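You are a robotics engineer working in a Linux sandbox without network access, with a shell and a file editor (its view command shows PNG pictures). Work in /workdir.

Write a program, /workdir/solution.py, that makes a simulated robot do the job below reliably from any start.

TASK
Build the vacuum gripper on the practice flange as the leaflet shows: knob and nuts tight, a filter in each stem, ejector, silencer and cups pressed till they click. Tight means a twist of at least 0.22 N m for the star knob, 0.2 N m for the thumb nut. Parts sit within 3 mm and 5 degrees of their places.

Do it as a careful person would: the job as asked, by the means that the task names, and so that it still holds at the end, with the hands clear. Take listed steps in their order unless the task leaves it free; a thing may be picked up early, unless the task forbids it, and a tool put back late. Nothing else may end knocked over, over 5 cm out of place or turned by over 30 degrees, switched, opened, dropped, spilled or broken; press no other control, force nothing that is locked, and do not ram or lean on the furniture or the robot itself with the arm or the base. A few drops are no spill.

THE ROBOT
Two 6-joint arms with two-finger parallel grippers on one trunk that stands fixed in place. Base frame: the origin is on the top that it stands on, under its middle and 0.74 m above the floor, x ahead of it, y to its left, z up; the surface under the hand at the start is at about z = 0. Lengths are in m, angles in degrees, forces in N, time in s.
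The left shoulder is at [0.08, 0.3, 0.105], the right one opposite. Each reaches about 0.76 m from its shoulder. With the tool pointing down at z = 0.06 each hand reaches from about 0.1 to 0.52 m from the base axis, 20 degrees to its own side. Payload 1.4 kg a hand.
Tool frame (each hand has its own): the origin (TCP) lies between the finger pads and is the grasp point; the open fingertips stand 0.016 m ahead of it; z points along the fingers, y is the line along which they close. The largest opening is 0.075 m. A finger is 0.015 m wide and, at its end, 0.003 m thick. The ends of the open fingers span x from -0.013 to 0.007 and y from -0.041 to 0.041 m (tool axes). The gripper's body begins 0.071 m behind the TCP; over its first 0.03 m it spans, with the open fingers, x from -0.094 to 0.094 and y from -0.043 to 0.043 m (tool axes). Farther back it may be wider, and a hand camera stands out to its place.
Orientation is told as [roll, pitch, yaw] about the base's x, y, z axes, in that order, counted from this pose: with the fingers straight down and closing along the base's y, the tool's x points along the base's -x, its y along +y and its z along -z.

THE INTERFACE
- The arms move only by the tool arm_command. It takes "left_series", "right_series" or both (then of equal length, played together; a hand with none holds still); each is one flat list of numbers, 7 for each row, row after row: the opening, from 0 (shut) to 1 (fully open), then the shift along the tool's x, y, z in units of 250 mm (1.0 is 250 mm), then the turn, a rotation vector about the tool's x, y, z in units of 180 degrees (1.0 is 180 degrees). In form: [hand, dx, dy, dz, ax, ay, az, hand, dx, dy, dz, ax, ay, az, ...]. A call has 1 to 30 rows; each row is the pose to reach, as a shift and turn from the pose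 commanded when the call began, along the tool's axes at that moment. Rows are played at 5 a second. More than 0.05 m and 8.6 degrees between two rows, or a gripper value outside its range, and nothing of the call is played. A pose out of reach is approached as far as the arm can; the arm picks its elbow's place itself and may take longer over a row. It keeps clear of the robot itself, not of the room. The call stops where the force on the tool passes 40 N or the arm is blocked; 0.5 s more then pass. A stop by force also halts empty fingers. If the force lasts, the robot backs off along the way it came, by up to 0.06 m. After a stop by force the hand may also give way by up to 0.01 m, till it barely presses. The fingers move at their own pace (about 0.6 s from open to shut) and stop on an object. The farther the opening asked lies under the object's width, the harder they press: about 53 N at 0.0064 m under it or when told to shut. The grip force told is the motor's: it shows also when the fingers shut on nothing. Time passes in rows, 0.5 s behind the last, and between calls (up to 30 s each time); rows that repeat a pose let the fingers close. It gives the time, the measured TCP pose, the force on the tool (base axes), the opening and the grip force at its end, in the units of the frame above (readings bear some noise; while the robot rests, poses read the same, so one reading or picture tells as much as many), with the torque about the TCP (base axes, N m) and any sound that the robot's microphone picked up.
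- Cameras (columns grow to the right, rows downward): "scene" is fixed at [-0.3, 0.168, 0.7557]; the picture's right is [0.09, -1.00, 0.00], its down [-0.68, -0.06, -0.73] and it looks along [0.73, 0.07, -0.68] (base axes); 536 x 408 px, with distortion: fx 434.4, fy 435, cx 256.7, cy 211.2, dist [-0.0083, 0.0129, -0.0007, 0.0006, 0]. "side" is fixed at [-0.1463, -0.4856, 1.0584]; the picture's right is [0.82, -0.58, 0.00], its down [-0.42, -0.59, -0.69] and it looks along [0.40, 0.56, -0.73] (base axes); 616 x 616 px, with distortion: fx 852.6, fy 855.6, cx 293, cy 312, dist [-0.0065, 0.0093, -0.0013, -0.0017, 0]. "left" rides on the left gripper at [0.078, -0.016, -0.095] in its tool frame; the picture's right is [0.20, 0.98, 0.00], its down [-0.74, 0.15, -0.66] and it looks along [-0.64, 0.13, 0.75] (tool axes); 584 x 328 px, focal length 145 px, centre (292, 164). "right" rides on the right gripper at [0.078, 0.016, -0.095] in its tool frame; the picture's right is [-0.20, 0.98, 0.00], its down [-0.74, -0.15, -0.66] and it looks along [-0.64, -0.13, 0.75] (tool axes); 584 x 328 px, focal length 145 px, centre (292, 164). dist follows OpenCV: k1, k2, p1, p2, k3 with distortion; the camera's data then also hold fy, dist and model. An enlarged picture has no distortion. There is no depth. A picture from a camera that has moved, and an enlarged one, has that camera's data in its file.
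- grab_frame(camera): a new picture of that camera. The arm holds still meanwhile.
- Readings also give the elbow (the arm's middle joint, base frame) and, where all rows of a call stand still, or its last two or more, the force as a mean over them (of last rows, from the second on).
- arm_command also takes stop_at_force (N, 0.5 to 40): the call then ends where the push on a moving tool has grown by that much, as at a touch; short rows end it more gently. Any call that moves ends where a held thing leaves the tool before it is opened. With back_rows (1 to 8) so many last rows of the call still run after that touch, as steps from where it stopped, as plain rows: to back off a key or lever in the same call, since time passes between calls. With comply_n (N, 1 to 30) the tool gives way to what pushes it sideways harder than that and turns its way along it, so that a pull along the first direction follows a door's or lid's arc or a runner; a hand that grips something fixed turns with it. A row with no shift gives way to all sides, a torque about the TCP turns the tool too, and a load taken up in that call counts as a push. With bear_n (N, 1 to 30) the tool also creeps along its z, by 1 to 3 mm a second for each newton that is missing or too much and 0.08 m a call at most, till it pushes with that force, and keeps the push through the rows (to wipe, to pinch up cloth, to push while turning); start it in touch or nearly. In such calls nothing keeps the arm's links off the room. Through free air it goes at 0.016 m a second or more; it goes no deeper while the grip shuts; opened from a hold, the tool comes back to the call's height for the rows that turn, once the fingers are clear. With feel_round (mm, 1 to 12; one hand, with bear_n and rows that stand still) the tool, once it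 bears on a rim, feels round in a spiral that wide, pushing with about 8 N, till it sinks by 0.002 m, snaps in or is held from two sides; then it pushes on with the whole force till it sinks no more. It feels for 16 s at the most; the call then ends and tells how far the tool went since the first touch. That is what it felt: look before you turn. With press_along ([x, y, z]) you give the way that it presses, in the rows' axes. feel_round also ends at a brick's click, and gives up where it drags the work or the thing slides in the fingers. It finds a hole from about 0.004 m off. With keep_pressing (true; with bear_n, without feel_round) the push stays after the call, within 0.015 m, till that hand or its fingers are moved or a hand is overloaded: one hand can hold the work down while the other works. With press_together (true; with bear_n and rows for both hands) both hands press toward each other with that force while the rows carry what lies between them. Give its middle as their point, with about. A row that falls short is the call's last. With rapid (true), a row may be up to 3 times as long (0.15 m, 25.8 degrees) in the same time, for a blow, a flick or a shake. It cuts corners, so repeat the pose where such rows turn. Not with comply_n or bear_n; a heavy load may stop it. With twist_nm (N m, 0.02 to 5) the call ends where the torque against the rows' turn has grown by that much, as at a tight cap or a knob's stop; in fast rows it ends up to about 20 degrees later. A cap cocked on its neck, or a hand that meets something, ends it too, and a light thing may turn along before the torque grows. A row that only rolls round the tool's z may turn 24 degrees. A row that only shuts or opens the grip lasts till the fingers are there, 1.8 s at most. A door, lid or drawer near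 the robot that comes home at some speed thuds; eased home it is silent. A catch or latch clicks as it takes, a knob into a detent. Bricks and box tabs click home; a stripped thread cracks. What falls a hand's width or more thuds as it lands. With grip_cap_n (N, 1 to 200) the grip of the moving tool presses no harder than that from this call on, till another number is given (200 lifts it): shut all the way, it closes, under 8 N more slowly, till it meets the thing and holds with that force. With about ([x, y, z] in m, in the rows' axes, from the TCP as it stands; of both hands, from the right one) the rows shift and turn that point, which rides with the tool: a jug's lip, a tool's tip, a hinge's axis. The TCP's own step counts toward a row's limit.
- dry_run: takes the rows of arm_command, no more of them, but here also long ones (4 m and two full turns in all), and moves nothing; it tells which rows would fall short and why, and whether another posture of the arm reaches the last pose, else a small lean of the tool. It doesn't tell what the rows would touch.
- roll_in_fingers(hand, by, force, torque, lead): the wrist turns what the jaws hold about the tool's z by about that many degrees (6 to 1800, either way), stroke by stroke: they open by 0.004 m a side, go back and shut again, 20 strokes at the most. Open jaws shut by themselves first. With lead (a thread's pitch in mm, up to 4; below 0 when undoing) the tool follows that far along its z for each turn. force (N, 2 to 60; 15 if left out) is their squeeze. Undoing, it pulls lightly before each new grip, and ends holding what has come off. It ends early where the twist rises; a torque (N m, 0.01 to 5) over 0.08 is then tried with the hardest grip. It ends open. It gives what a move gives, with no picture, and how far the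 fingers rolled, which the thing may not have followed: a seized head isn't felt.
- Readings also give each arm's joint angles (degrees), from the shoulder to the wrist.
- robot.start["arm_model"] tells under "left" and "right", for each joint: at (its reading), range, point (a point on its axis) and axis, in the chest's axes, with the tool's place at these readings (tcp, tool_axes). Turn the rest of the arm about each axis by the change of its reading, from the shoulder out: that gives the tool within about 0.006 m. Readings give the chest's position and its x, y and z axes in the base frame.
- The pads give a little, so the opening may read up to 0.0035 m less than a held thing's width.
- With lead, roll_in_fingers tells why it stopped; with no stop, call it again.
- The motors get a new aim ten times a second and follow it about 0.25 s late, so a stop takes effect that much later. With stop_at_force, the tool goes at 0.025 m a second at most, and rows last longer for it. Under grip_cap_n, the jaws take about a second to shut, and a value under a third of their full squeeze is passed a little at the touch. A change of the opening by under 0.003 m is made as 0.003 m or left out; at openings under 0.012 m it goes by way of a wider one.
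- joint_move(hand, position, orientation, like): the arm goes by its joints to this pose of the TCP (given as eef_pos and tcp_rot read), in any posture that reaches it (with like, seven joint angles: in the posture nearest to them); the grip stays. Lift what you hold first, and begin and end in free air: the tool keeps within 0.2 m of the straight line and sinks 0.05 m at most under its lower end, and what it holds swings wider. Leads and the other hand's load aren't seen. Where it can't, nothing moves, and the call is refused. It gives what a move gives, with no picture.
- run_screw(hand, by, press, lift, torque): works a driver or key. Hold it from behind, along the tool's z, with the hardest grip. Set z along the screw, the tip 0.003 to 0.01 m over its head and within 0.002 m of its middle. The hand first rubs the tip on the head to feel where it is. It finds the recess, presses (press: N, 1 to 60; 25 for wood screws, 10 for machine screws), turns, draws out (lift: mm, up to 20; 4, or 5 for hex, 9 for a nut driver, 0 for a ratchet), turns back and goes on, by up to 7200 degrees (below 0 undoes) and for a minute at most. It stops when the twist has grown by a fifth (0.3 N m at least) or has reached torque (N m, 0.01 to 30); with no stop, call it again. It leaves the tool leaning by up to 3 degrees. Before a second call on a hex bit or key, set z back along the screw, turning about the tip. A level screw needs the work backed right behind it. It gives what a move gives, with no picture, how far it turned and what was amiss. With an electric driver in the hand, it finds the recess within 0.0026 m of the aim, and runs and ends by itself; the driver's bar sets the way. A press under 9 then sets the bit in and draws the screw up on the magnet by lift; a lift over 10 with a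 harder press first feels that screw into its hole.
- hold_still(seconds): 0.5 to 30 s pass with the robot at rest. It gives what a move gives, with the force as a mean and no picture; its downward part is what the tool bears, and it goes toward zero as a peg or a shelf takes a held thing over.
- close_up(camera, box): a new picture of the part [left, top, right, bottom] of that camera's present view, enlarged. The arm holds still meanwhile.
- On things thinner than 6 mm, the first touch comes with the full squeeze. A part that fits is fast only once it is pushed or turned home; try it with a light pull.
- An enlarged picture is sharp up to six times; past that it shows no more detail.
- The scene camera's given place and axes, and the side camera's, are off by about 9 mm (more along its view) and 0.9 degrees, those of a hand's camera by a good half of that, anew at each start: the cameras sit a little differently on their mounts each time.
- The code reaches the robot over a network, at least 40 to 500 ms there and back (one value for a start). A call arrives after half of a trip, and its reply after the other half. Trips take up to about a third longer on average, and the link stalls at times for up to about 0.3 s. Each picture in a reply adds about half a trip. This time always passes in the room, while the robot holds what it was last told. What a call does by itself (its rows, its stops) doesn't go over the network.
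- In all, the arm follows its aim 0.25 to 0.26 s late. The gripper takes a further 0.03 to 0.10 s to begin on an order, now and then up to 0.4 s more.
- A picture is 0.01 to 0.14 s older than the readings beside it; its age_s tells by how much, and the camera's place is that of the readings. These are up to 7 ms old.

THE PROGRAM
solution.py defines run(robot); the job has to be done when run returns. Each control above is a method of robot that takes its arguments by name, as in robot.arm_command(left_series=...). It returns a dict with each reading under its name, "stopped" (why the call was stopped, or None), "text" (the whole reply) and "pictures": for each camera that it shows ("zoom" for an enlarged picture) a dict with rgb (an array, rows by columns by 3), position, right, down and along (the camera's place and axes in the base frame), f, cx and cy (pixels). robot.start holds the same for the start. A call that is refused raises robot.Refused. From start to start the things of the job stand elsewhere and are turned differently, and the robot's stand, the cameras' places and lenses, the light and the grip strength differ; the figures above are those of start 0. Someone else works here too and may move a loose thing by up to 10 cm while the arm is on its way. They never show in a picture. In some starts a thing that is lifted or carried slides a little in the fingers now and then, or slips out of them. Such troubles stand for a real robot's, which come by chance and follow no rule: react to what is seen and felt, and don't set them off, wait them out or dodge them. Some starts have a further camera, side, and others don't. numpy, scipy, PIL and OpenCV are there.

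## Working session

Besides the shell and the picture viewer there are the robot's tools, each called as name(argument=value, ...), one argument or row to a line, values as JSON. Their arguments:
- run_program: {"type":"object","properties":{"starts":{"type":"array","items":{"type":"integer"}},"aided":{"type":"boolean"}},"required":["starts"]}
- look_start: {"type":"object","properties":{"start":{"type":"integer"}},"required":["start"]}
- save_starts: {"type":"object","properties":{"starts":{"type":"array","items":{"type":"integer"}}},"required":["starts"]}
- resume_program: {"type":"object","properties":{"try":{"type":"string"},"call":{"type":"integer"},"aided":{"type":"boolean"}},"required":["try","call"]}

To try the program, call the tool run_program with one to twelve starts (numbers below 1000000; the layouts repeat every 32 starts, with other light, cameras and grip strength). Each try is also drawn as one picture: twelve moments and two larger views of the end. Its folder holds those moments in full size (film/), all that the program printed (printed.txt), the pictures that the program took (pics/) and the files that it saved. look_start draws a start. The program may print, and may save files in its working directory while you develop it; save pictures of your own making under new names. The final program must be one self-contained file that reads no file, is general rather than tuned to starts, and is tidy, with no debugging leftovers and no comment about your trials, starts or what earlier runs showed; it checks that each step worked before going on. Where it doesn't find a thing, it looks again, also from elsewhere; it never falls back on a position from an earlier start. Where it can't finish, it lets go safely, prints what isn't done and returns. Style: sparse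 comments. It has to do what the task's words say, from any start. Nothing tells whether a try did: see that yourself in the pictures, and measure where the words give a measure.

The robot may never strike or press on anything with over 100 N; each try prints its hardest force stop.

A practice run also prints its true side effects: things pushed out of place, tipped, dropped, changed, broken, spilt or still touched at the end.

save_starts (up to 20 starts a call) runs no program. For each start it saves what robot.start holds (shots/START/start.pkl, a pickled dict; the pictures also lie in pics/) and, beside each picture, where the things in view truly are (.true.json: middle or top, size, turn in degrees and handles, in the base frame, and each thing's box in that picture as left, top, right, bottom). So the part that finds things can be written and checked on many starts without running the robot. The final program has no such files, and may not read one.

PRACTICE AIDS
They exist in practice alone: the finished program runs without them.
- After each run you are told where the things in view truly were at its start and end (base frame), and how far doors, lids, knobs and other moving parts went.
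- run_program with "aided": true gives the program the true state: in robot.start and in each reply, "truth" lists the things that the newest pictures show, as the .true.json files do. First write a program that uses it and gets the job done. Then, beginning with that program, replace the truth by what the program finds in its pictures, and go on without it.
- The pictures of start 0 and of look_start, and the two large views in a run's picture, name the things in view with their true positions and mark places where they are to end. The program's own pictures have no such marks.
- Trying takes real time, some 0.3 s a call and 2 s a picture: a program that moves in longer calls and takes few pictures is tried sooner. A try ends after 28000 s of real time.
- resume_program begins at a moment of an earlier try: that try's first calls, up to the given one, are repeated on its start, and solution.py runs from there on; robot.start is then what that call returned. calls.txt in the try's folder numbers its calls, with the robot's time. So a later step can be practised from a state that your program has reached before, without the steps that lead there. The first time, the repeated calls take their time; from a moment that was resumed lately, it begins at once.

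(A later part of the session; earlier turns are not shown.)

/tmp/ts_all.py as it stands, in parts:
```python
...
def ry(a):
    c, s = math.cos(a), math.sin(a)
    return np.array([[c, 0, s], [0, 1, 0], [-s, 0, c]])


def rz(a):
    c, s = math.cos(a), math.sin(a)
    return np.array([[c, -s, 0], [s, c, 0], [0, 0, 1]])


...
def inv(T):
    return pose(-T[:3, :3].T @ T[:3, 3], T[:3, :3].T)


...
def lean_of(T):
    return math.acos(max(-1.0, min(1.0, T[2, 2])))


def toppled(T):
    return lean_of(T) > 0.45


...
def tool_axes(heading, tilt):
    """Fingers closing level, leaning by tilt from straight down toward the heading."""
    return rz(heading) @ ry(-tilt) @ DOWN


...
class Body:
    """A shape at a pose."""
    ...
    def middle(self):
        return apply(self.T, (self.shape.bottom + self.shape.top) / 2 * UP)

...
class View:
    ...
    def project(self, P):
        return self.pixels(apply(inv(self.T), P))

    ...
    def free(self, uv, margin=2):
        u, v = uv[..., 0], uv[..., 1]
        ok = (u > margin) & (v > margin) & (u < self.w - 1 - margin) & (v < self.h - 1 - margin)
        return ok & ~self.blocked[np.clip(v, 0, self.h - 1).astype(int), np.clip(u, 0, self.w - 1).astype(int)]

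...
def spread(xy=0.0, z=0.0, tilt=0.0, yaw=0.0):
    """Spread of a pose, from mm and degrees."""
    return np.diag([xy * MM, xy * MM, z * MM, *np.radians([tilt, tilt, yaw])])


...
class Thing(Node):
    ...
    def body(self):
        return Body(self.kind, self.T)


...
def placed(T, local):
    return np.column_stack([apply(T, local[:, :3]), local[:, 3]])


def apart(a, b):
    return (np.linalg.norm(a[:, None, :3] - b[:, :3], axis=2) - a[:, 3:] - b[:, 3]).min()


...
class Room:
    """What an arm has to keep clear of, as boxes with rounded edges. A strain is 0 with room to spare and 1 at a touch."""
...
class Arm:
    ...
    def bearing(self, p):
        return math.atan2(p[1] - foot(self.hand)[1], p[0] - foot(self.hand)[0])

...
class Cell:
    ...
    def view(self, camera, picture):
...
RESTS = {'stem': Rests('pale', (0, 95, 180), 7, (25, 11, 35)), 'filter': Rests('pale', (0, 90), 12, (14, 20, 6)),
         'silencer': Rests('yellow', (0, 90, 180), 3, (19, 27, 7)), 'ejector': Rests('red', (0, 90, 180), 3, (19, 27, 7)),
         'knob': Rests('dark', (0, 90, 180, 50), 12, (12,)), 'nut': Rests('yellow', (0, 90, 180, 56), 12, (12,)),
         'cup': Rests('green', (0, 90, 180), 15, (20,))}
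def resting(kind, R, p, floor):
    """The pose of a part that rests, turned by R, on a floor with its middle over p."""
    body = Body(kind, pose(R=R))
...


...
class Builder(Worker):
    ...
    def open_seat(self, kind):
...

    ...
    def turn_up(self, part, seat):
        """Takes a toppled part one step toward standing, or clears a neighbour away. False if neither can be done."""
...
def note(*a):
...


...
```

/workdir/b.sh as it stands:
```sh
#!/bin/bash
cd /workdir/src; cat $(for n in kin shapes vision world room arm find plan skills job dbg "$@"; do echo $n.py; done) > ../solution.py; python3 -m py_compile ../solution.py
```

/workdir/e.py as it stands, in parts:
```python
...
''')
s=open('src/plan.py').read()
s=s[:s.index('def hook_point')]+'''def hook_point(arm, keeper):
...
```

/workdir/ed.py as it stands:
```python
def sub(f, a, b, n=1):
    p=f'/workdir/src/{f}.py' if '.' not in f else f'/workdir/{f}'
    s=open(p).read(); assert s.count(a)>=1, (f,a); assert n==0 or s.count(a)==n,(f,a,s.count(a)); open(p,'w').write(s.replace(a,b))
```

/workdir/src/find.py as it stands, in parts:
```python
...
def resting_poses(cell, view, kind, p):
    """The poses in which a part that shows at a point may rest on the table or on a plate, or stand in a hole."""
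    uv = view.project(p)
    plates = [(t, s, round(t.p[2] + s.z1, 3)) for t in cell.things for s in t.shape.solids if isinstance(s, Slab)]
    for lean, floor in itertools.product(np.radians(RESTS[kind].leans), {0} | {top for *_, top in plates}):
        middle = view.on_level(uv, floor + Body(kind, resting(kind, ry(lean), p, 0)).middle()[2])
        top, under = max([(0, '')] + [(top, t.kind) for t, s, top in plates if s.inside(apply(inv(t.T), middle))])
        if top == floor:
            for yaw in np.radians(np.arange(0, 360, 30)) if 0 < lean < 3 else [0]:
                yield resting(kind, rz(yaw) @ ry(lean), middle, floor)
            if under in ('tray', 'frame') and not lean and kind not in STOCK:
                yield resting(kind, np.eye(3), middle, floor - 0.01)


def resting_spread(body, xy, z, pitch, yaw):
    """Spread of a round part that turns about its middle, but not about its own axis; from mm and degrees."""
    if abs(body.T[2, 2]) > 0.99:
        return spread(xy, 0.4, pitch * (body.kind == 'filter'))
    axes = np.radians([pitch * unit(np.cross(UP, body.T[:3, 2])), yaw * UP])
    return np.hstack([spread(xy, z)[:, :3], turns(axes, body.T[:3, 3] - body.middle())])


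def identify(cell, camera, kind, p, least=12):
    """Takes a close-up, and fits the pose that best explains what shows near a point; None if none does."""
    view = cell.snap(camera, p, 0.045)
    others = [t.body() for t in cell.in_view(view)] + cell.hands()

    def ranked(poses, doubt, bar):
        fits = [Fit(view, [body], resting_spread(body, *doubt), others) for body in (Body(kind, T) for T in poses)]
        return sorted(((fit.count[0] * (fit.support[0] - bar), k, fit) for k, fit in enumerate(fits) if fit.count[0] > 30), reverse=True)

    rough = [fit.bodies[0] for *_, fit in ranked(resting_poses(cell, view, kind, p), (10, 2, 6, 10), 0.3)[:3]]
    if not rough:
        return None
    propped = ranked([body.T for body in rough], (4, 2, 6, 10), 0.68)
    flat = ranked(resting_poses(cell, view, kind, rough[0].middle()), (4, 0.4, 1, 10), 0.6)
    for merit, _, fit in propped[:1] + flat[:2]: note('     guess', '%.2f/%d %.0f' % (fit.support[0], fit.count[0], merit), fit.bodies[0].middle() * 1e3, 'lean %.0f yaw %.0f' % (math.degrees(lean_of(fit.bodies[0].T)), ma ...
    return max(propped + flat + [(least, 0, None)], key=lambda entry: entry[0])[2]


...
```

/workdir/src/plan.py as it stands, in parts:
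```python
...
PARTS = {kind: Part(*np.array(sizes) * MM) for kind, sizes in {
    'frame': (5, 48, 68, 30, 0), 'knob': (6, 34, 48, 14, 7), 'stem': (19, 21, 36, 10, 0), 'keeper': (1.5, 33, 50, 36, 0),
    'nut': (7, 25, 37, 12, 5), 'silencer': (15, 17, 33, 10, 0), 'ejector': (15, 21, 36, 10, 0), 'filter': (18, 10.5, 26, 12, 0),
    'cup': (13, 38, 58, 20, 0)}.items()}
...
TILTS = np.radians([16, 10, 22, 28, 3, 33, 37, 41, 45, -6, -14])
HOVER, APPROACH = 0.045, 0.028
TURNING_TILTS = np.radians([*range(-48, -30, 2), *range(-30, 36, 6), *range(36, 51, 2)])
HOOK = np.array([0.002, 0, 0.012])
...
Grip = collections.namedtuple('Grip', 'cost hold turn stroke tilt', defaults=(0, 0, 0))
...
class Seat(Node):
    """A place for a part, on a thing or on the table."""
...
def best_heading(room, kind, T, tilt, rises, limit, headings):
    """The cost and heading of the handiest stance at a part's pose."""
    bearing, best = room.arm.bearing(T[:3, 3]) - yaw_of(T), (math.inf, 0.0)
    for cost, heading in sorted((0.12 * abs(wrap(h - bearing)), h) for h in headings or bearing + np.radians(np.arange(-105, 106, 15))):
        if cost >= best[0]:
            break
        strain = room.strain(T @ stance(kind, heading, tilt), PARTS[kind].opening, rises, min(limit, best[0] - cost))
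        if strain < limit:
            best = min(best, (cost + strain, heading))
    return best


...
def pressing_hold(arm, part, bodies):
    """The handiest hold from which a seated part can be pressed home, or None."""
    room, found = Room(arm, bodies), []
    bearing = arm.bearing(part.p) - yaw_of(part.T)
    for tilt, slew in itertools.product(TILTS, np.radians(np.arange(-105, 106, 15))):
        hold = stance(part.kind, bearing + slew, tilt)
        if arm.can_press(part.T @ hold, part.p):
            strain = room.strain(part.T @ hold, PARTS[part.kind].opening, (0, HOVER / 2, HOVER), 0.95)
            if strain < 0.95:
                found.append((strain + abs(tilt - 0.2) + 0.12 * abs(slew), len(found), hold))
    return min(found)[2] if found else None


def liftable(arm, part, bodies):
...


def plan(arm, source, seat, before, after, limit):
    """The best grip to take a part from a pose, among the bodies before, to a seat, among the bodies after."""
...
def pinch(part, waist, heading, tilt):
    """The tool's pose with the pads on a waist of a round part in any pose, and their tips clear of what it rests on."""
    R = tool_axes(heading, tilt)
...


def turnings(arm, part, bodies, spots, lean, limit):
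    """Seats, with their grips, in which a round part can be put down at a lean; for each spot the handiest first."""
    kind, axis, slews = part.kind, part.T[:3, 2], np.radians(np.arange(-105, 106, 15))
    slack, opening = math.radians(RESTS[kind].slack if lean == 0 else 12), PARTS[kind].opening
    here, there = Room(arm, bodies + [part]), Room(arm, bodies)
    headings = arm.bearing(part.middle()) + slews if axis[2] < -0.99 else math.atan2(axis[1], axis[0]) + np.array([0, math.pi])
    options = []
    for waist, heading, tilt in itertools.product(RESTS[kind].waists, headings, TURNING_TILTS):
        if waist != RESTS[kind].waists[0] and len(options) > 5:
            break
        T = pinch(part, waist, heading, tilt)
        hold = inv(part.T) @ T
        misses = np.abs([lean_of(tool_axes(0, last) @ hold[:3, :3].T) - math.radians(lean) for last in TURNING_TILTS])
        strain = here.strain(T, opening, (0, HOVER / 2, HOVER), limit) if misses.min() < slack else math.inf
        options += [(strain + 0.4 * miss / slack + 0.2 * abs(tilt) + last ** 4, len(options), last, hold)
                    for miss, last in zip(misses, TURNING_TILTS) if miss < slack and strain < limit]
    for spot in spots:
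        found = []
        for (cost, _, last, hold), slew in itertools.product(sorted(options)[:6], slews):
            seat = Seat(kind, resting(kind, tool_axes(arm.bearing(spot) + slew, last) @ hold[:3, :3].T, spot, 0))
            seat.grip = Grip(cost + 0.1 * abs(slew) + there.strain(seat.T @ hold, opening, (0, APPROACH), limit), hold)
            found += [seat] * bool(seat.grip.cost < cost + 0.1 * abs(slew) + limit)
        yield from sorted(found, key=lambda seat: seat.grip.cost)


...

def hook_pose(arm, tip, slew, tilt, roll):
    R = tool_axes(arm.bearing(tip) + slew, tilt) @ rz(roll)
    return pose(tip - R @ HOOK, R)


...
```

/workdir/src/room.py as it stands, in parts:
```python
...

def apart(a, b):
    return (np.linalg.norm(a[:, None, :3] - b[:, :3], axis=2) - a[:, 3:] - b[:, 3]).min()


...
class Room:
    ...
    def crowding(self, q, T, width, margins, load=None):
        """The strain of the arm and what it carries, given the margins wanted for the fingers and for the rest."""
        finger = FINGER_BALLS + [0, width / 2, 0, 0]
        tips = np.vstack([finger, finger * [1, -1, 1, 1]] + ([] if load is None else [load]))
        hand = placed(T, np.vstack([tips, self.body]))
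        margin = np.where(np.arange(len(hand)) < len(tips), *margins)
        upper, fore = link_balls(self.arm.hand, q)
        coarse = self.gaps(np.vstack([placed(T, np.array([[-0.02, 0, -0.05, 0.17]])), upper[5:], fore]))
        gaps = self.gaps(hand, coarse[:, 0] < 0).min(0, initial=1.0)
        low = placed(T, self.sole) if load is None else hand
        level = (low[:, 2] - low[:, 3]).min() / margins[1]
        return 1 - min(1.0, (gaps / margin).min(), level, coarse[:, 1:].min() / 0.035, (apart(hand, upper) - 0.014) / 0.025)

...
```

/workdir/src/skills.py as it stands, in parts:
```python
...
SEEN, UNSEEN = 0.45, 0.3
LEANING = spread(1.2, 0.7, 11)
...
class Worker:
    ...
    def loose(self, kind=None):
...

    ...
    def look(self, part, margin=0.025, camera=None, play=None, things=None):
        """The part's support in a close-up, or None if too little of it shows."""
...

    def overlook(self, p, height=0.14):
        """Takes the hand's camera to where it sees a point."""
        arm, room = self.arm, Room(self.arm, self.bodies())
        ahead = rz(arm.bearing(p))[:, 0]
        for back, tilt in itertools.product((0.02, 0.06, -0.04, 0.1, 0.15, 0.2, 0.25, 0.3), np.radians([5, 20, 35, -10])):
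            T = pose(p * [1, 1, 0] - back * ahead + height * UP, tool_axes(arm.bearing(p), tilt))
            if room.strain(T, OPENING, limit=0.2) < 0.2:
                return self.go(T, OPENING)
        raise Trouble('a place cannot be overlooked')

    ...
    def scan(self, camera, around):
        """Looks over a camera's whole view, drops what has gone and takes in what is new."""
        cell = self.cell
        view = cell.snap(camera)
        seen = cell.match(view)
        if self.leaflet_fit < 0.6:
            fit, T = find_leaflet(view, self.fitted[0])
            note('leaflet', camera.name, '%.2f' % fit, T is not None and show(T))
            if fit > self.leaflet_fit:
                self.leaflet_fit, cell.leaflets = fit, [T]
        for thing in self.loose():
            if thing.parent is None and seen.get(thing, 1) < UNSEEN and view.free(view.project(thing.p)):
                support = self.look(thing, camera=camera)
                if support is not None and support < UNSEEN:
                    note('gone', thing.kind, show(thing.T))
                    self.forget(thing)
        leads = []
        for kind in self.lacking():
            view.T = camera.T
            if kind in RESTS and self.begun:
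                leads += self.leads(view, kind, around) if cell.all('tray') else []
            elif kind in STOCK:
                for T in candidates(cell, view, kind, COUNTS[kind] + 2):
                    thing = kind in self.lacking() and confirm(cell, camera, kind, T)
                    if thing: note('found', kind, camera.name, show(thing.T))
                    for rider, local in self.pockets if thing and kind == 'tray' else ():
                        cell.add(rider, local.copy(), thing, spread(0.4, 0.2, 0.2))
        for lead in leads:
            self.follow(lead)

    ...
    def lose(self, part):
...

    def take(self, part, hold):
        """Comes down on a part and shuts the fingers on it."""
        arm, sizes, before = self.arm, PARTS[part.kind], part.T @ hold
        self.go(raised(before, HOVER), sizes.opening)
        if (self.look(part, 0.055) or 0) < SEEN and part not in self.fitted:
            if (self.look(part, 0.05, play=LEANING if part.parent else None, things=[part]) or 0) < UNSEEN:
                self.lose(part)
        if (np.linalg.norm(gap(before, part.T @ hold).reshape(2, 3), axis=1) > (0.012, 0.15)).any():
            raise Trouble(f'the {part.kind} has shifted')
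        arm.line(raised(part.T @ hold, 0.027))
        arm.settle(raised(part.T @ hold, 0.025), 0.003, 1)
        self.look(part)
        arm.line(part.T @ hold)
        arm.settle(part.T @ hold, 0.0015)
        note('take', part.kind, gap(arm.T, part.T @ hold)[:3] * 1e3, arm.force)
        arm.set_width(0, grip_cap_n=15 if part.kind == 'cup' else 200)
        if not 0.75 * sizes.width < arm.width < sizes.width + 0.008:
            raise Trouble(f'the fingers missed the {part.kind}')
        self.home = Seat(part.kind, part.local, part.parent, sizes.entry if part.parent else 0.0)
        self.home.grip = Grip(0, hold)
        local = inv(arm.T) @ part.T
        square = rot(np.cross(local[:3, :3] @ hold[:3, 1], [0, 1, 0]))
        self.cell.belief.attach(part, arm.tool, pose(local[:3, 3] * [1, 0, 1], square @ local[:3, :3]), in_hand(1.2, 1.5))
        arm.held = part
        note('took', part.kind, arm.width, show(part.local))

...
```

```bash
cd /workdir && for r in 046_start13 047_start1 047_start10; do echo == $r; cat runs/$r/printed.txt | tail -3; tail -2 runs/$r/texts.txt | cut -c1-300; ls -la --time-style=full-iso runs/$r | awk '{print $7,$9}' | sort | cut -c1-8,19- | tr '\n' ';'; echo; done; ls -la --time-style=full-iso runs/047_start8 | awk '{print $7,$9}' | sort | cut -c1-8,19- | tr '\n' ';'
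```

```text
== 046_start13
knob found lean [180] steps 0 no plan call 42
41 None grab_frame {'camera': 'left'} None taken
42 None close_up {'camera': 'left', 'box': [241, 94, 345, 152]} None 5.62 times; it has an f, cx and cy of its own
 ;09:13:53 solution.py;09:14:39 ck_23.pkl;09:15:03 ck_36.pkl;09:15:16 pics;09:15:16 texts.txt;09:15:18 fits;09:15:18 .;09:15:18 ck_42.pkl;09:55:40 printed.txt;09:55:40 notes.txt;09:55:40 .link;10:02:45 ..;
== 047_start1
nut found lean [180] steps 0 no plan call 42
41 None grab_frame {'camera': 'left'} None taken
42 None close_up {'camera': 'left', 'box': [247, 100, 344, 154]} None 6.02 times; it has an f, cx and cy of its own
 ;10:02:45 solution.py;10:02:45 ..;10:03:13 ck_22.pkl;10:03:32 ck_36.pkl;10:03:41 pics;10:03:41 texts.txt;10:03:43 fits;10:03:43 .;10:03:43 ck_42.pkl;10:38:56 printed.txt;10:38:56 notes.txt;10:38:56 .link;
== 047_start10
silencer found lean [89] steps 2 upright call 80
cup found lean [180] steps 0 no plan call 99
98 None grab_frame {'camera': 'left'} None taken
99 None close_up {'camera': 'left', 'box': [238, 96, 335, 151]} None 5.96 times; it has an f, cx and cy of its own
 ;10:02:45 ..;10:02:45 solution.py;10:03:16 ck_23.pkl;10:03:31 ck_36.pkl;10:03:39 ck_42.pkl;10:04:17 ck_58.pkl;10:05:05 ck_80.pkl;10:05:25 ck_93.pkl;10:05:34 pics;10:05:35 texts.txt;10:05:36 fits;10:05:36 .;10:05:36 ck_99.pkl;10:41:11 printed.txt;10:41:11 notes.txt;10:41:11 .link;
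 ;00:00:00 calls.txt;00:00:00 film.png;10:02:45 solution.py;10:02:45 ..;10:03:11 ck_22.pkl;10:03:27 ck_35.pkl;10:03:43 ck_44.pkl;10:04:55 ck_71.pkl;10:05:10 ck_84.pkl;10:05:18 ck_90.pkl;10:06:07 ck_113.pkl;10:06:27 ck_126.pkl;10:06:40 ck_133.pkl;10:07:28 ck_154.pkl;10:08:22 ck_175.pkl;10:08:44 ck_189.pkl;10:09:06 ck_199.pkl;10:09:16 ck_205.pkl;10:13:31 fits;10:13:32 pics;10:13:33 notes.txt;10:13:34 texts.txt;10:13:34 log.pkl;10:13:34 printed.txt;10:14:01 film;10:14:03 .;
```

```bash
cd /workdir && grep -v "candidate\|route\|stroke" runs/047_start8/notes.txt | cut -c1-200 | awk -F'[][ ]' '$2>=199 && $2<=250' | head -90
```

```text
[199 269]      guess 0.79/131 14 [87.39 92.57  8.22] lean 0 yaw 0
[199 269]      guess 0.78/131 23 [87.41 92.51  8.14] lean 0 yaw 0
[199 269]      guess 0.62/130 2 [87.21 91.03 10.78] lean 57 yaw 88
[199 269]    look left nut79/131 x2 0 
[199 269] found stray nut [87.4 92.6  0.2] [0. 0. 0.]
[199 269] RESULT nut upright
[199 269] ===== filter 12 real 381 cpu 76
[201 275]    loosened tray 0.70 -> 0.70
[201 275]    look left flan96/52 cup98/124 tray69/76 stem79/173 stem84/102 filt5/38 filt2/40 x2 3 
[202 275]    loosened filter 0.03 -> 0.95
[202 275]    look left filt94/39 x2 13 
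[202 275] TROUBLE the filter has shifted
[202 275] DROPPED filter [0.4 0.1 0. ]
[205 279] ===== filter 12 real 391 cpu 77
[207 280]    look left flan92/500 fram91/500 cup98/148 knob100/62 keep72/249 tray100/137 stem52/173 stem58/179 stem68/182 filt47/38 filt100/37 filt100/37 ejec93/140 x2 1 
[208 280]    look left flan98/415 cup100/75 knob90/42 tray99/101 stem64/168 stem73/180 stem77/183 filt21/37 filt91/37 filt94/37 x2 1 
[208 280]    patch filter [396.  98.  15.] 0.44
[208 280]    patch filter [396. 264.  15.] 0.42
[208 280]    patch filter [378.  40.  15.] 0.32
[208 280]    patch filter [462.  62.  15.] 0.16
[209 280]      guess 0.52/69 -11 [394.56  99.1   22.63] lean 69 yaw -157
[209 280]      guess 0.47/36 -5 [399.07 102.97  16.02] lean 1 yaw 61
[209 280]      guess 0.47/62 -8 [394.89  98.24  20.03] lean 89 yaw -150
[210 280]      guess 0.47/57 -12 [410.86 270.31  15.4 ] lean 96 yaw -45
[210 280]      guess 0.33/49 -13 [407.74 267.51  14.01] lean 90 yaw -180
[210 280]      guess 0.33/49 -13 [410.26 264.14  13.96] lean 89 yaw 132
[211 280]      guess 0.90/61 14 [369.16  55.6   25.85] lean 109 yaw -65
[211 280]      guess 0.54/61 -4 [370.41  53.91  20.05] lean 89 yaw 116
[211 280]      guess 0.53/62 -4 [370.4   53.9   20.05] lean 91 yaw -64
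[213 284]    look left flan93/500 cup98/208 knob100/35 keep72/249 tray100/133 stem69/184 stem58/134 stem70/150 filt24/37 filt100/37 filt100/37 ejec94/145 sile92/52 x2 1 
[214 284]      guess 0.88/57 11 [369.51  54.28  22.6 ] lean 23 yaw -99
[214 284]      guess 0.56/64 -2 [370.21  53.55  20.08] lean 90 yaw 124
[214 284]      guess 0.56/59 -2 [370.26  53.5   20.05] lean 90 yaw -56
[215 284]    look side flan89/500 fram94/500 keep82/249 cup99/209 knob94/107 keep80/251 cup97/211 cup96/209 nut96/128 tray99/126 stem67/187 stem14/62 stem50/59 filt76/38 filt100/38 filt100/38 ejec86/2
[216 284]    look side flan94/367 cup100/112 knob86/88 tray74/105 stem79/187 stem88/62 stem97/49 filt7/38 filt100/38 filt100/38 x2 3 
[216 284]    patch filter [400.  96.  15.] 0.27
[216 284]    patch filter [370.  30.  15.] 0.20
[216 284]    patch filter [274. -76.  15.] 0.08
[217 284]      guess 0.92/52 13 [398.72 103.54  23.08] lean 115 yaw -95
[217 284]      guess 0.87/39 11 [398.52 101.36  16.08] lean 0 yaw 116
[217 284]      guess 0.53/68 -5 [398.83 104.66  19.97] lean 90 yaw 85
[219 288]    look left flan94/500 fram89/407 keep74/249 cup87/143 knob100/58 keep73/249 tray100/138 stem56/100 stem71/184 stem67/185 filt47/38 filt100/38 filt100/39 ejec95/144 x2 4 
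[220 288]      guess 0.50/70 -13 [393.79  99.84  23.62] lean 106 yaw 16
[220 288]      guess 0.50/38 -4 [399.46 102.84  16.07] lean 0 yaw 25
[220 288]      guess 0.53/64 -4 [394.88  98.93  20.06] lean 90 yaw -160
[221 288]    look scene flan90/341 fram71/246 knob90/107 cup100/174 cup100/165 nut100/139 tray96/153 stem47/183 stem73/178 stem58/178 filt19/36 filt100/38 filt100/38 ejec94/135 stem66/192 sile100/94 c
[222 288]    look scene flan95/24 tray98/64 stem91/156 stem87/83 filt2/36 filt97/36 x2 9 
[222 288]    patch filter [404. 108.  15.] 0.26
[222 288]    patch filter [390.  92.  15.] 0.16
[222 288]    patch filter [378.  46.  15.] 0.15
[223 288]      guess 0.77/65 6 [396.92  98.52  21.06] lean 102 yaw 49
[223 288]      guess 0.57/61 -2 [398.34 100.08  19.99] lean 90 yaw -129
[223 288]      guess 0.52/63 -5 [397.86  99.44  20.03] lean 90 yaw 52
[224 288]      guess 0.73/64 3 [397.71  98.58  20.3 ] lean 101 yaw 52
[224 288]      guess 0.53/64 -4 [398.25  99.14  20.  ] lean 91 yaw 55
[224 288]      guess 0.52/65 -5 [398.21  99.11  19.99] lean 89 yaw -125
[225 288]      guess 0.81/48 6 [370.08  51.82  20.6 ] lean 118 yaw -6
[225 288]      guess 0.54/56 -4 [367.93  52.4   20.  ] lean 89 yaw 161
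[225 288]      guess 0.52/60 -5 [367.96  52.36  20.  ] lean 91 yaw -18
[227 292]    look left flan96/500 fram88/500 cup97/109 knob100/105 cup100/141 tray100/136 stem50/184 stem75/184 stem39/66 filt27/37 filt100/38 filt100/38 ejec91/149 stem25/28 sile93/108 cup96/25 x2 4 
[228 292]    look left flan98/285 knob89/105 cup96/92 tray81/87 stem57/26 stem77/49 filt8/37 filt91/36 filt94/38 ejec81/49 x2 30 
[228 292]    patch filter [394. 264.  15.] 0.46
[228 292]    patch filter [396. 100.  15.] 0.45
[228 292]    patch filter [380.  38.  15.] 0.35
[228 292]    patch filter [418. 100.  15.] 0.16
[229 292]      guess 0.42/65 -17 [395.09 266.16  19.85] lean 8 yaw -177
[229 292]      guess 0.49/63 -7 [409.59 271.48  13.95] lean 86 yaw -45
[229 292]      guess 0.44/61 -10 [408.69 270.57  13.96] lean 94 yaw 135
[230 292]      guess 0.57/70 -8 [393.33  99.55  22.05] lean 96 yaw 14
[230 292]      guess 0.55/38 -2 [398.55 102.2   16.08] lean 0 yaw 60
[230 292]      guess 0.57/72 -2 [394.5   98.92  20.04] lean 90 yaw -163
[231 292]      guess 0.88/60 12 [366.75  55.37  25.36] lean 101 yaw -55
[231 292]      guess 0.77/62 11 [369.86  52.98  19.76] lean 88 yaw 123
[231 292]      guess 0.77/61 10 [369.82  53.    19.78] lean 92 yaw -57
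[233 296]    look left flan93/500 cup98/208 knob100/42 keep70/249 tray100/134 stem65/184 stem70/160 stem45/112 filt18/37 filt100/38 filt100/38 ejec89/144 sile87/66 x2 2 
[234 296]      guess 0.84/62 10 [368.14  54.42  24.83] lean 107 yaw -55
[234 296]      guess 0.56/64 -2 [369.8   53.46  20.13] lean 90 yaw -56
[234 296]      guess 0.56/59 -2 [369.83  53.53  20.11] lean 90 yaw -57
[235 296]    look side flan90/500 fram93/500 keep81/249 cup98/209 knob94/107 keep81/251 cup98/210 cup97/210 nut97/128 tray100/124 stem71/187 stem33/72 stem52/57 filt65/38 filt100/38 filt100/38 ejec80/
[236 296]    look side flan93/193 knob86/88 cup97/94 tray83/91 stem79/187 stem84/73 stem100/46 filt7/38 filt100/38 filt97/38 sile100/19 x2 2 
[236 296]    patch filter [398.  96.  15.] 0.25
[236 296]    patch filter [370.  30.  15.] 0.20
[236 296]    patch filter [268. -72.  15.] 0.10
[237 296]      guess 0.90/51 11 [398.77 102.79  22.57] lean 115 yaw -95
[237 296]      guess 0.87/39 11 [398.59 101.26  16.07] lean 0 yaw 107
[237 296]      guess 0.54/67 -4 [399.21 104.55  19.96] lean 90 yaw 83
[238 296]      guess 0.76/50 4 [372.59  62.72  25.84] lean 11 yaw 52
[238 296]      guess 0.77/56 9 [371.85  55.03  20.05] lean 91 yaw 90
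[238 296]      guess 0.76/54 9 [371.88  54.95  20.05] lean 91 yaw 90
[239 296]      guess 0.58/38 -4 [290.04 -40.43  15.94] lean 2 yaw 7
```

```bash
cd /workdir && python3 - <<'E'
from ed import sub
import re
s=open('src/plan.py').read()
a=s.index('def turnings('); b=s.index('def hook_pose(')
s=s[:a]+'''def pinches(arm, part, bodies, lean, limit):
    """The handiest holds on a round part from which the hand can put it down at a lean, each with the hand's tilt then."""
    kind, axis, room, found = part.kind, part.T[:3, 2], Room(arm, bodies + [part]), []
    slack = math.radians(RESTS[kind].slack if lean == 0 else 12)
    headings = arm.bearing(part.middle()) + SLEWS if axis[2] < -0.99 else math.atan2(axis[1], axis[0]) + np.array([0, math.pi])
    for waist in RESTS[kind].waists:
        for heading, tilt in itertools.product(headings, TURNING_TILTS):
            T, ends = pinch(part, waist, heading, tilt), []
            hold = inv(part.T) @ T
            for last in TURNING_TILTS:
                R = tool_axes(0, last) @ hold[:3, :3].T
                miss = abs(lean_of(R) - math.radians(lean)) / slack
                low = 1 - lowest(placed(resting(kind, R, part.T[:3, 3], 0) @ hold, room.sole)) / 0.018 if miss < 1 else math.inf
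                ends += [(0.4 * miss + max(0, low) + 0.3 * abs(last), last)] * bool(low < limit)
            strain = room.strain(T, PARTS[kind].opening, (0, HOVER / 2, HOVER), limit) if ends else math.inf
            found += [(strain + 0.2 * abs(tilt) + cost, len(found), last, hold) for cost, last in sorted(ends)[:1] if strain < limit]
        if found:
            return [(last, hold) for *_, last, hold in sorted(found)[:4]]
    return []


def landings(arm, kind, holds, bodies, spots, limit):
    """Seats, with their grips, in which a pinched part can be put down; spot by spot, the handiest first."""
    room = Room(arm, bodies)
    for spot, slew in itertools.product(spots, sorted(SLEWS, key=abs)):
        for last, hold in holds:
            seat = Seat(kind, resting(kind, tool_axes(arm.bearing(spot) + slew, last) @ hold[:3, :3].T, spot, 0))
            seat.grip = Grip(room.strain(seat.T @ hold, PARTS[kind].opening, (0, APPROACH), limit), hold)
            if seat.grip.cost < limit:
                yield seat
                break


def plan_turn(arm, part, bodies, spots):
    """The next step that brings a toppled part upright: a quarter turn, or else a move to where that can be made."""
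    lying = RESTS[part.kind].leans[1]
    now, then = (180, lying) if lean_of(part.T) > 2.4 else (lying, 0)
    for lean, limit in itertools.product((then, now), (0.7, 0.9)) if liftable(arm, part, bodies) else ():
        seats = landings(arm, part.kind, pinches(arm, part, bodies, lean, limit), bodies, spots, limit)
        for seat in itertools.islice(seats, 0, 150, 7 if lean == 180 else 1):
            R = rz(math.atan2(seat.T[1, 2], seat.T[0, 2])) @ ry(math.radians(lean))
            laid = Body(part.kind, resting(part.kind, R, Body(part.kind, seat.T).middle(), 0))
            if lean == then or pinches(arm, laid, bodies, then, 0.7):
                return seat
    return None


'''+s[b:]
s=s.replace("bearing + np.radians(np.arange(-105, 106, 15))","bearing + SLEWS").replace("itertools.product(TILTS, np.radians(np.arange(-105, 106, 15)))","itertools.product(TILTS, SLEWS)")
s=s.replace("HOVER, APPROACH = 0.045, 0.028\n","SLEWS = np.radians(np.arange(-105, 106, 15))\nHOVER, APPROACH = 0.045, 0.028\n")
open('src/plan.py','w').write(s)
sub('room',"def apart(a, b):","def lowest(spheres):\n    return (spheres[:, 2] - spheres[:, 3]).min()\n\n\ndef apart(a, b):")
sub('room',"""        low = placed(T, self.sole) if load is None else hand
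        level = (low[:, 2] - low[:, 3]).min() / margins[1]
""","""        level = lowest(placed(T, self.sole) if load is None else hand) / margins[1]
""")
sub('find',"""                yield resting(kind, np.eye(3), middle, floor - 0.01)
""","""                for R in [np.eye(3)] + [rz(yaw) @ ry(0.35) for yaw in np.radians(np.arange(0, 360, 60)) if kind == 'filter']:
                    yield resting(kind, R, middle, floor - 0.01)
""")
sub('find',"spread(xy, 0.4, pitch * (body.kind == 'filter'))","spread(xy, 0.4)")
sub('find',"kind, p, least=12)","kind, p, least=8)")
sub('skills',"""            if thing.parent is None and seen.get(thing, 1) < UNSEEN and view.free(view.project(thing.p)):
                support = self.look(thing, camera=camera)
                if support is not None and support < UNSEEN:
""","""            if thing in cell.things and seen.get(thing, 1) < SEEN and view.free(view.project(thing.p)):
                support = self.look_again(thing, camera)
                if support is not None and support < UNSEEN and not thing.parent:
""")
sub('skills',"""    def overlook(""","""    def look_again(self, part, camera=None):
        \"\"\"Looks for a part alone, which may have shifted or come to lean in its pocket.\"\"\"
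        return self.look(part, 0.04, camera, LEANING if part.parent else None, [part])

    def overlook(""")
sub('skills',"""        if (self.look(part, 0.055) or 0) < SEEN and part not in self.fitted:
            if (self.look(part, 0.05, play=LEANING if part.parent else None, things=[part]) or 0) < UNSEEN:
                self.lose(part)
""","""        if (self.look(part, 0.055) or 0) < SEEN and part not in self.fitted and (self.look_again(part) or 0) < UNSEEN:
            self.lose(part)
""")
E
cat > /tmp/t8.py <<'E'
import sys; sys.argv=['ts.py','047_start8','none']
exec(open('/workdir/ts.py').read())
class Stop(Exception): pass
def move(p,s): raise Stop
for run,n in (('046_start13',42),('047_start1',42),('047_start10',99),('047_start10',42),('047_start8',44),('047_start8',90),('047_start8',133),('047_start8',154),('046_start8',42),('046_start1',41)):
    b=g['restore'](run,n); cell=b.cell; arm=b.arm
    part=[t for t in b.loose() if toppled(t.T)][0]; seat=b.open_seat(part.kind)
    b.move=move; t0=time.time()
    try: print(b.turn_up(part,seat))
    except Stop: pass
    print(run,round(time.time()-t0,1))
E
timeout 500 python3 /tmp/t8.py | cut -c1-260
```

```text
[42 0] turn knob [344.5 247.2  15.1] [-180.    0. -180.] -> [289.1 303.1  19.6] [105.2 -48.5 -86.2] lean 180 -> 100 tool [340.6 250.5  14.4] [180.   46.  139.5] [287.6 302.7  24.5] [-180.   -34.  -164.7] 0.70
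046_start13 18.8
[42 0] turn nut [273.8  79.2  16.6] [-180.    0. -180.] -> [212.3  74.7  15. ] [-109.9  -59.4 -113.2] lean 180 -> 100 tool [270.4  77.3  17.3] [180.  -34.   29.1] [212.3  74.7  19. ] [-180.    46.   139.5] 0.20
047_start1 29.5
[99 0] turn cup [395.8 358.7  35.2] [180.   0. 180.] -> [346.4 383.8  27.2] [107.1 -53.7  -0.9] lean 180 -> 100 tool [391.9 361.5  20.3] [180.   44.  144.9] [349.9 368.6  29.4] [180. -36. -77.] 0.04
047_start10 9.6
[42 0] set aside cup [270.2  97.9  -0. ] [-0. -0.  0.] -> [306.3 367.6   0. ] [ 0.   0.  15.4] 0.21
047_start10 6.7
[44 0] turn stem [395.7  47.4  26.4] [176.   86.7 -50.7] -> [301.8 320.2  10.4] [   0.     3.3 -100.2] lean 93 -> 3 tool [368.6  76.3  29.6] [180.   42.  133.3] [302.3 323.4  50. ] [ 180.   -48.  -100.4] 0.52
047_start8 11.9
[90 0] turn silencer [282.1 -54.6  21.7] [  2.4  88.4 148.1] -> [197.7 -41.    9. ] [ 0.   0.4 22.1] lean 88 -> 0 tool [262.  -40.9  27.7] [180.   50.  145.6] [193.  -43.   33.6] [180. -38.  22.] 0.25
047_start8 3.8
[133 0] turn cup [329.  171.7  19.7] [-12.9  89.5  31.2] -> [317.5 141.6  21.2] [-12.9  89.5 135.5] lean 90 -> 90 tool [343.3 185.6  26.9] [180.    0.   44.1] [300.5 152.   28.4] [180.    0.  148.4] 0.00
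047_start8 4.6
[154 0] turn cup [316.4 141.3  20. ] [-178.7   89.7  -30.4] -> [306.3 152.9   3.7] [  -0.    14.3 -151.6] lean 90 -> 14 tool [295.5 154.2  25.3] [180.   40.  148.4] [305.5 152.5  28.7] [-180.   -36.  -151.6] 0.57
047_start8 5.2
[42 0] turn stem [396.6  46.3  26.3] [176.2  86.8 -51.6] -> [316.5 320.7  14.2] [176.2  86.8   0.8] lean 93 -> 93 tool [389.2  54.4  32.7] [180.    0.  132.2] [305.5 319.8  20.6] [-180.     0.  -175.4] 0.00
046_start8 17.3
[41 0] turn nut [286.5  99.3  16.5] [ 180.    0. -180.] -> [212.4  74.5  15. ] [-107.7  -55.3 -115.8] lean 180 -> 100 tool [283.2  97.2  17.2] [180.  -34.   33.5] [212.4  74.5  19. ] [180.   46.  139.5] 0.20
046_start1 31.6
```

```bash
cd /workdir && python3 - <<'E'
from ed import sub
sub('d',"""        except Trouble as t:
            note('TROUBLE', t)
        arm.held = None
""","""        except Trouble as t:
            note('TROUBLE', t)
            if not arm.held: continue
        arm.held = None
""")
E
./b.sh d; rm -rf runs/00* runs/01* runs/02*
```

```text
(no output)
```

run_program(
  starts=[1,10,13,19],
  aided=true,
)

```text
start 1: the program ran to its end; ended at 356 s after 178 calls; force stops 0; side effects: none; picture: runs/048_start1/film.png
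truly, at the start (base frame, m): gripper frame middle [0.493, 0.444, 0.02], turned -111.0 degrees; cup stem middle [0.477, 0.132, 0.029], turned -118.0 degrees; filter middle [0.432, 0.156, 0.016], turned -118.0 degrees; cup stem middle [0.454, 0.09, 0.029], turned -118.0 degrees; filter middle [0.41, 0.113, 0.016], turned -118.0 degrees; cup stem middle [0.432, 0.047, 0.029], turned -118.0 degrees; filter middle [0.388, 0.071, 0.016], turned -118.0 degrees; cup stem middle [0.41, 0.005, 0.029], turned -118.0 degrees; filter middle [0.365, 0.028, 0.016], turned -118.0 degrees; keeper plate middle [0.67, 0.361, 0.016], turned -24.0 degrees; keeper plate middle [0.736, 0.332, 0.016], turned -24.0 degrees; star knob middle [0.253, 0.221, 0.008], turned -105.0 degrees; suction cup middle [0.342, 0.259, 0.018], turned -165.0 degrees; suction cup middle [0.305, 0.128, 0.018], turned -143.0 degrees; suction cup middle [0.173, 0.166, 0.018], turned -140.0 degrees; suction cup middle [0.249, -0.038, 0.018], turned -175.0 degrees
truly, at the end (base frame, m): gripper frame middle [0.493, 0.444, 0.02], turned -111.0 degrees; cup stem middle [0.477, 0.132, 0.029], turned -118.0 degrees; filter middle [0.432, 0.156, 0.016], turned -118.0 degrees; cup stem middle [0.454, 0.09, 0.029], turned -118.0 degrees; filter middle [0.324, 0.344, 0.012], turned 35.0 degrees; cup stem middle [0.432, 0.047, 0.029], turned -118.0 degrees; filter middle [0.388, 0.071, 0.016], turned -118.0 degrees; cup stem middle [0.41, 0.005, 0.029], turned -118.0 degrees; filter middle [0.365, 0.028, 0.016], turned -118.0 degrees; keeper plate middle [0.67, 0.361, 0.016], turned -24.0 degrees; keeper plate middle [0.736, 0.332, 0.016], turned -24.0 degrees; star knob middle [0.253, 0.221, 0.008], turned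 -105.0 degrees; suction cup middle [0.342, 0.259, 0.018], turned -165.0 degrees; suction cup middle [0.305, 0.128, 0.018], turned -143.0 degrees; suction cup middle [0.173, 0.166, 0.018], turned -140.0 degrees; suction cup middle [0.249, -0.038, 0.018], turned -175.0 degrees
nut found lean [180] steps 3 upright call 114
filter found lean [89] steps 1 upright call 157
ejector found lean [91] steps 0 no plan call 177
calls 178 real 465 cpu 155

start 10: the program ran to its end; ended at 265 s after 171 calls; force stops 0; side effects: none; picture: runs/048_start10/film.png
truly, at the start (base frame, m): gripper frame middle [0.512, 0.46, 0.02], turned -151.0 degrees; cup stem middle [0.471, 0.062, 0.029], turned -146.0 degrees; filter middle [0.443, 0.103, 0.016], turned -146.0 degrees; cup stem middle [0.431, 0.035, 0.029], turned -146.0 degrees; filter middle [0.403, 0.076, 0.016], turned -146.0 degrees; cup stem middle [0.391, 0.008, 0.029], turned -146.0 degrees; filter middle [0.363, 0.049, 0.016], turned -146.0 degrees; cup stem middle [0.352, -0.02, 0.029], turned -146.0 degrees; filter middle [0.324, 0.022, 0.016], turned -146.0 degrees; keeper plate middle [0.668, 0.343, 0.016], turned -45.0 degrees; keeper plate middle [0.719, 0.292, 0.016], turned -45.0 degrees; star knob middle [0.323, 0.26, 0.008], turned -163.0 degrees; suction cup middle [0.328, 0.138, 0.018], turned -138.0 degrees; suction cup middle [0.265, 0.097, 0.018], turned -127.0 degrees; suction cup middle [0.215, 0.189, 0.018], turned -128.0 degrees; suction cup middle [0.16, 0.019, 0.018], turned -126.0 degrees
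truly, at the end (base frame, m): gripper frame middle [0.512, 0.46, 0.02], turned -151.0 degrees; cup stem middle [0.471, 0.062, 0.029], turned -146.0 degrees; filter middle [0.443, 0.103, 0.016], turned -146.0 degrees; cup stem middle [0.431, 0.035, 0.029], turned -146.0 degrees; filter middle [0.403, 0.076, 0.016], turned -146.0 degrees; cup stem middle [0.391, 0.008, 0.029], turned -146.0 degrees; filter middle [0.363, 0.049, 0.016], turned -146.0 degrees; cup stem middle [0.352, -0.02, 0.029], turned -146.0 degrees; filter middle [0.324, 0.022, 0.016], turned -146.0 degrees; keeper plate middle [0.668, 0.343, 0.016], turned -45.0 degrees; keeper plate middle [0.719, 0.292, 0.016], turned -45.0 degrees; star knob middle [0.323, 0.26, 0.008], turned -163.0 degrees; suction cup middle [0.328, 0.138, 0.018], turned -138.0 degrees; suction cup middle [0.265, 0.097, 0.018], turned -127.0 degrees; suction cup middle [0.215, 0.189, 0.018], turned -128.0 degrees; suction cup middle [0.16, 0.019, 0.018], turned -126.0 degrees
   the arm stopped (row 10 (row 10: the arm would meet the robot's body; short by 0.005 m and 0.0 degrees))
   the arm stopped (row 11 (row 11: the arm would meet the robot's body; short by 0.003 m and 0.0 degrees))
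   the arm stopped (row 11 (row 11: the arm would meet the robot's body; short by 0.006 m and 0.0 degrees))
   the arm stopped (row 11 (row 11: the arm would meet the robot's body; short by 0.005 m and 0.0 degrees))
silencer found lean [180] steps 2 failed call 170
calls 171 real 300 cpu 51

start 13: the program ran to its end; ended at 170 s after 90 calls; force stops 0; side effects: none; picture: runs/048_start13/film.png
truly, at the start (base frame, m): gripper frame middle [0.468, 0.456, 0.02], turned -109.0 degrees; cup stem middle [0.481, 0.084, 0.029], turned -130.0 degrees; filter middle [0.442, 0.116, 0.016], turned -130.0 degrees; cup stem middle [0.45, 0.047, 0.029], turned -130.0 degrees; filter middle [0.411, 0.079, 0.016], turned -130.0 degrees; cup stem middle [0.419, 0.011, 0.029], turned -130.0 degrees; filter middle [0.381, 0.043, 0.016], turned -130.0 degrees; cup stem middle [0.388, -0.026, 0.029], turned -130.0 degrees; filter middle [0.35, 0.006, 0.016], turned -130.0 degrees; keeper plate middle [0.727, 0.447, 0.016], turned -63.0 degrees; keeper plate middle [0.759, 0.382, 0.016], turned -63.0 degrees; star knob middle [0.28, 0.242, 0.008], turned -117.0 degrees; suction cup middle [0.372, 0.22, 0.018], turned -102.0 degrees; suction cup middle [0.31, 0.108, 0.018], turned -135.0 degrees; suction cup middle [0.151, 0.117, 0.018], turned -149.0 degrees; suction cup middle [0.251, 0.083, 0.018], turned -133.0 degrees
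truly, at the end (base frame, m): gripper frame middle [0.468, 0.456, 0.02], turned -109.0 degrees; cup stem middle [0.481, 0.084, 0.029], turned -130.0 degrees; filter middle [0.442, 0.116, 0.016], turned -130.0 degrees; cup stem middle [0.45, 0.047, 0.029], turned -130.0 degrees; filter middle [0.411, 0.08, 0.016], turned -130.0 degrees; cup stem middle [0.419, 0.011, 0.029], turned -130.0 degrees; filter middle [0.381, 0.043, 0.016], turned -130.0 degrees; cup stem middle [0.423, -0.052, 0.013], turned 160.0 degrees; filter middle [0.35, 0.006, 0.016], turned -130.0 degrees; keeper plate middle [0.727, 0.447, 0.016], turned -63.0 degrees; keeper plate middle [0.759, 0.382, 0.016], turned -63.0 degrees; star knob middle [0.311, 0.314, 0.008], turned -137.0 degrees; suction cup middle [0.37, 0.221, 0.018], turned -101.0 degrees; suction cup middle [0.31, 0.108, 0.018], turned -135.0 degrees; suction cup middle [0.151, 0.117, 0.018], turned -149.0 degrees; suction cup middle [0.251, 0.083, 0.018], turned -133.0 degrees
knob found lean [180] steps 1 upright call 69
stem found lean [95] steps 0 no plan call 89
calls 90 real 195 cpu 57

start 19: the program ran to its end; ended at 501 s after 278 calls; force stops 0; side effects: none; picture: runs/048_start19/film.png
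truly, at the start (base frame, m): gripper frame middle [0.466, 0.459, 0.02], turned -137.0 degrees; cup stem middle [0.427, 0.021, 0.029], turned -142.0 degrees; filter middle [0.397, 0.061, 0.016], turned -142.0 degrees; cup stem middle [0.39, -0.008, 0.029], turned -142.0 degrees; filter middle [0.359, 0.031, 0.016], turned -142.0 degrees; cup stem middle [0.352, -0.038, 0.029], turned -142.0 degrees; filter middle [0.321, 0.002, 0.016], turned -142.0 degrees; cup stem middle [0.314, -0.067, 0.029], turned -142.0 degrees; filter middle [0.283, -0.028, 0.016], turned -142.0 degrees; keeper plate middle [0.661, 0.355, 0.016], turned -59.0 degrees; keeper plate middle [0.698, 0.293, 0.016], turned -59.0 degrees; star knob middle [0.288, 0.236, 0.008], turned -102.0 degrees; suction cup middle [0.375, 0.203, 0.018], turned -157.0 degrees; suction cup middle [0.212, 0.144, 0.018], turned -119.0 degrees; suction cup middle [0.233, 0.026, 0.018], turned -129.0 degrees; suction cup middle [0.183, -0.016, 0.018], turned -112.0 degrees
truly, at the end (base frame, m): gripper frame middle [0.466, 0.459, 0.02], turned -137.0 degrees; cup stem middle [0.428, 0.021, 0.029], turned -142.0 degrees; filter middle [0.282, 0.388, 0.012], turned -168.0 degrees; cup stem middle [0.39, -0.008, 0.029], turned -142.0 degrees; filter middle [0.133, 0.068, 0.006], turned -162.0 degrees; cup stem middle [0.352, -0.038, 0.029], turned -142.0 degrees; filter middle [0.321, 0.002, 0.016], turned -142.0 degrees; cup stem middle [0.314, -0.068, 0.029], turned -142.0 degrees; filter middle [0.283, -0.028, 0.016], turned -142.0 degrees; keeper plate middle [0.661, 0.355, 0.016], turned -59.0 degrees; keeper plate middle [0.698, 0.293, 0.016], turned -59.0 degrees; star knob middle [0.288, 0.236,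 0.008], turned -102.0 degrees; suction cup middle [0.332, 0.133, 0.018], turned -157.0 degrees; suction cup middle [0.212, 0.144, 0.018], turned -119.0 degrees; suction cup middle [0.233, 0.026, 0.018], turned -129.0 degrees; suction cup middle [0.183, -0.016, 0.018], turned -112.0 degrees
silencer found lean [88] steps 1 upright call 61
nut found lean [180] steps 1 upright call 112
   the arm stopped (stopped in row 9 (left hand): the held thing left the tool; the commanded pose is now the measured one)
   the arm stopped (row 1 (row 1: the arm would meet the robot's body; short by 0.011 m and 0.0 degrees))
filter found lean [91] steps 4 failed call 277
calls 278 real 621 cpu 151
```

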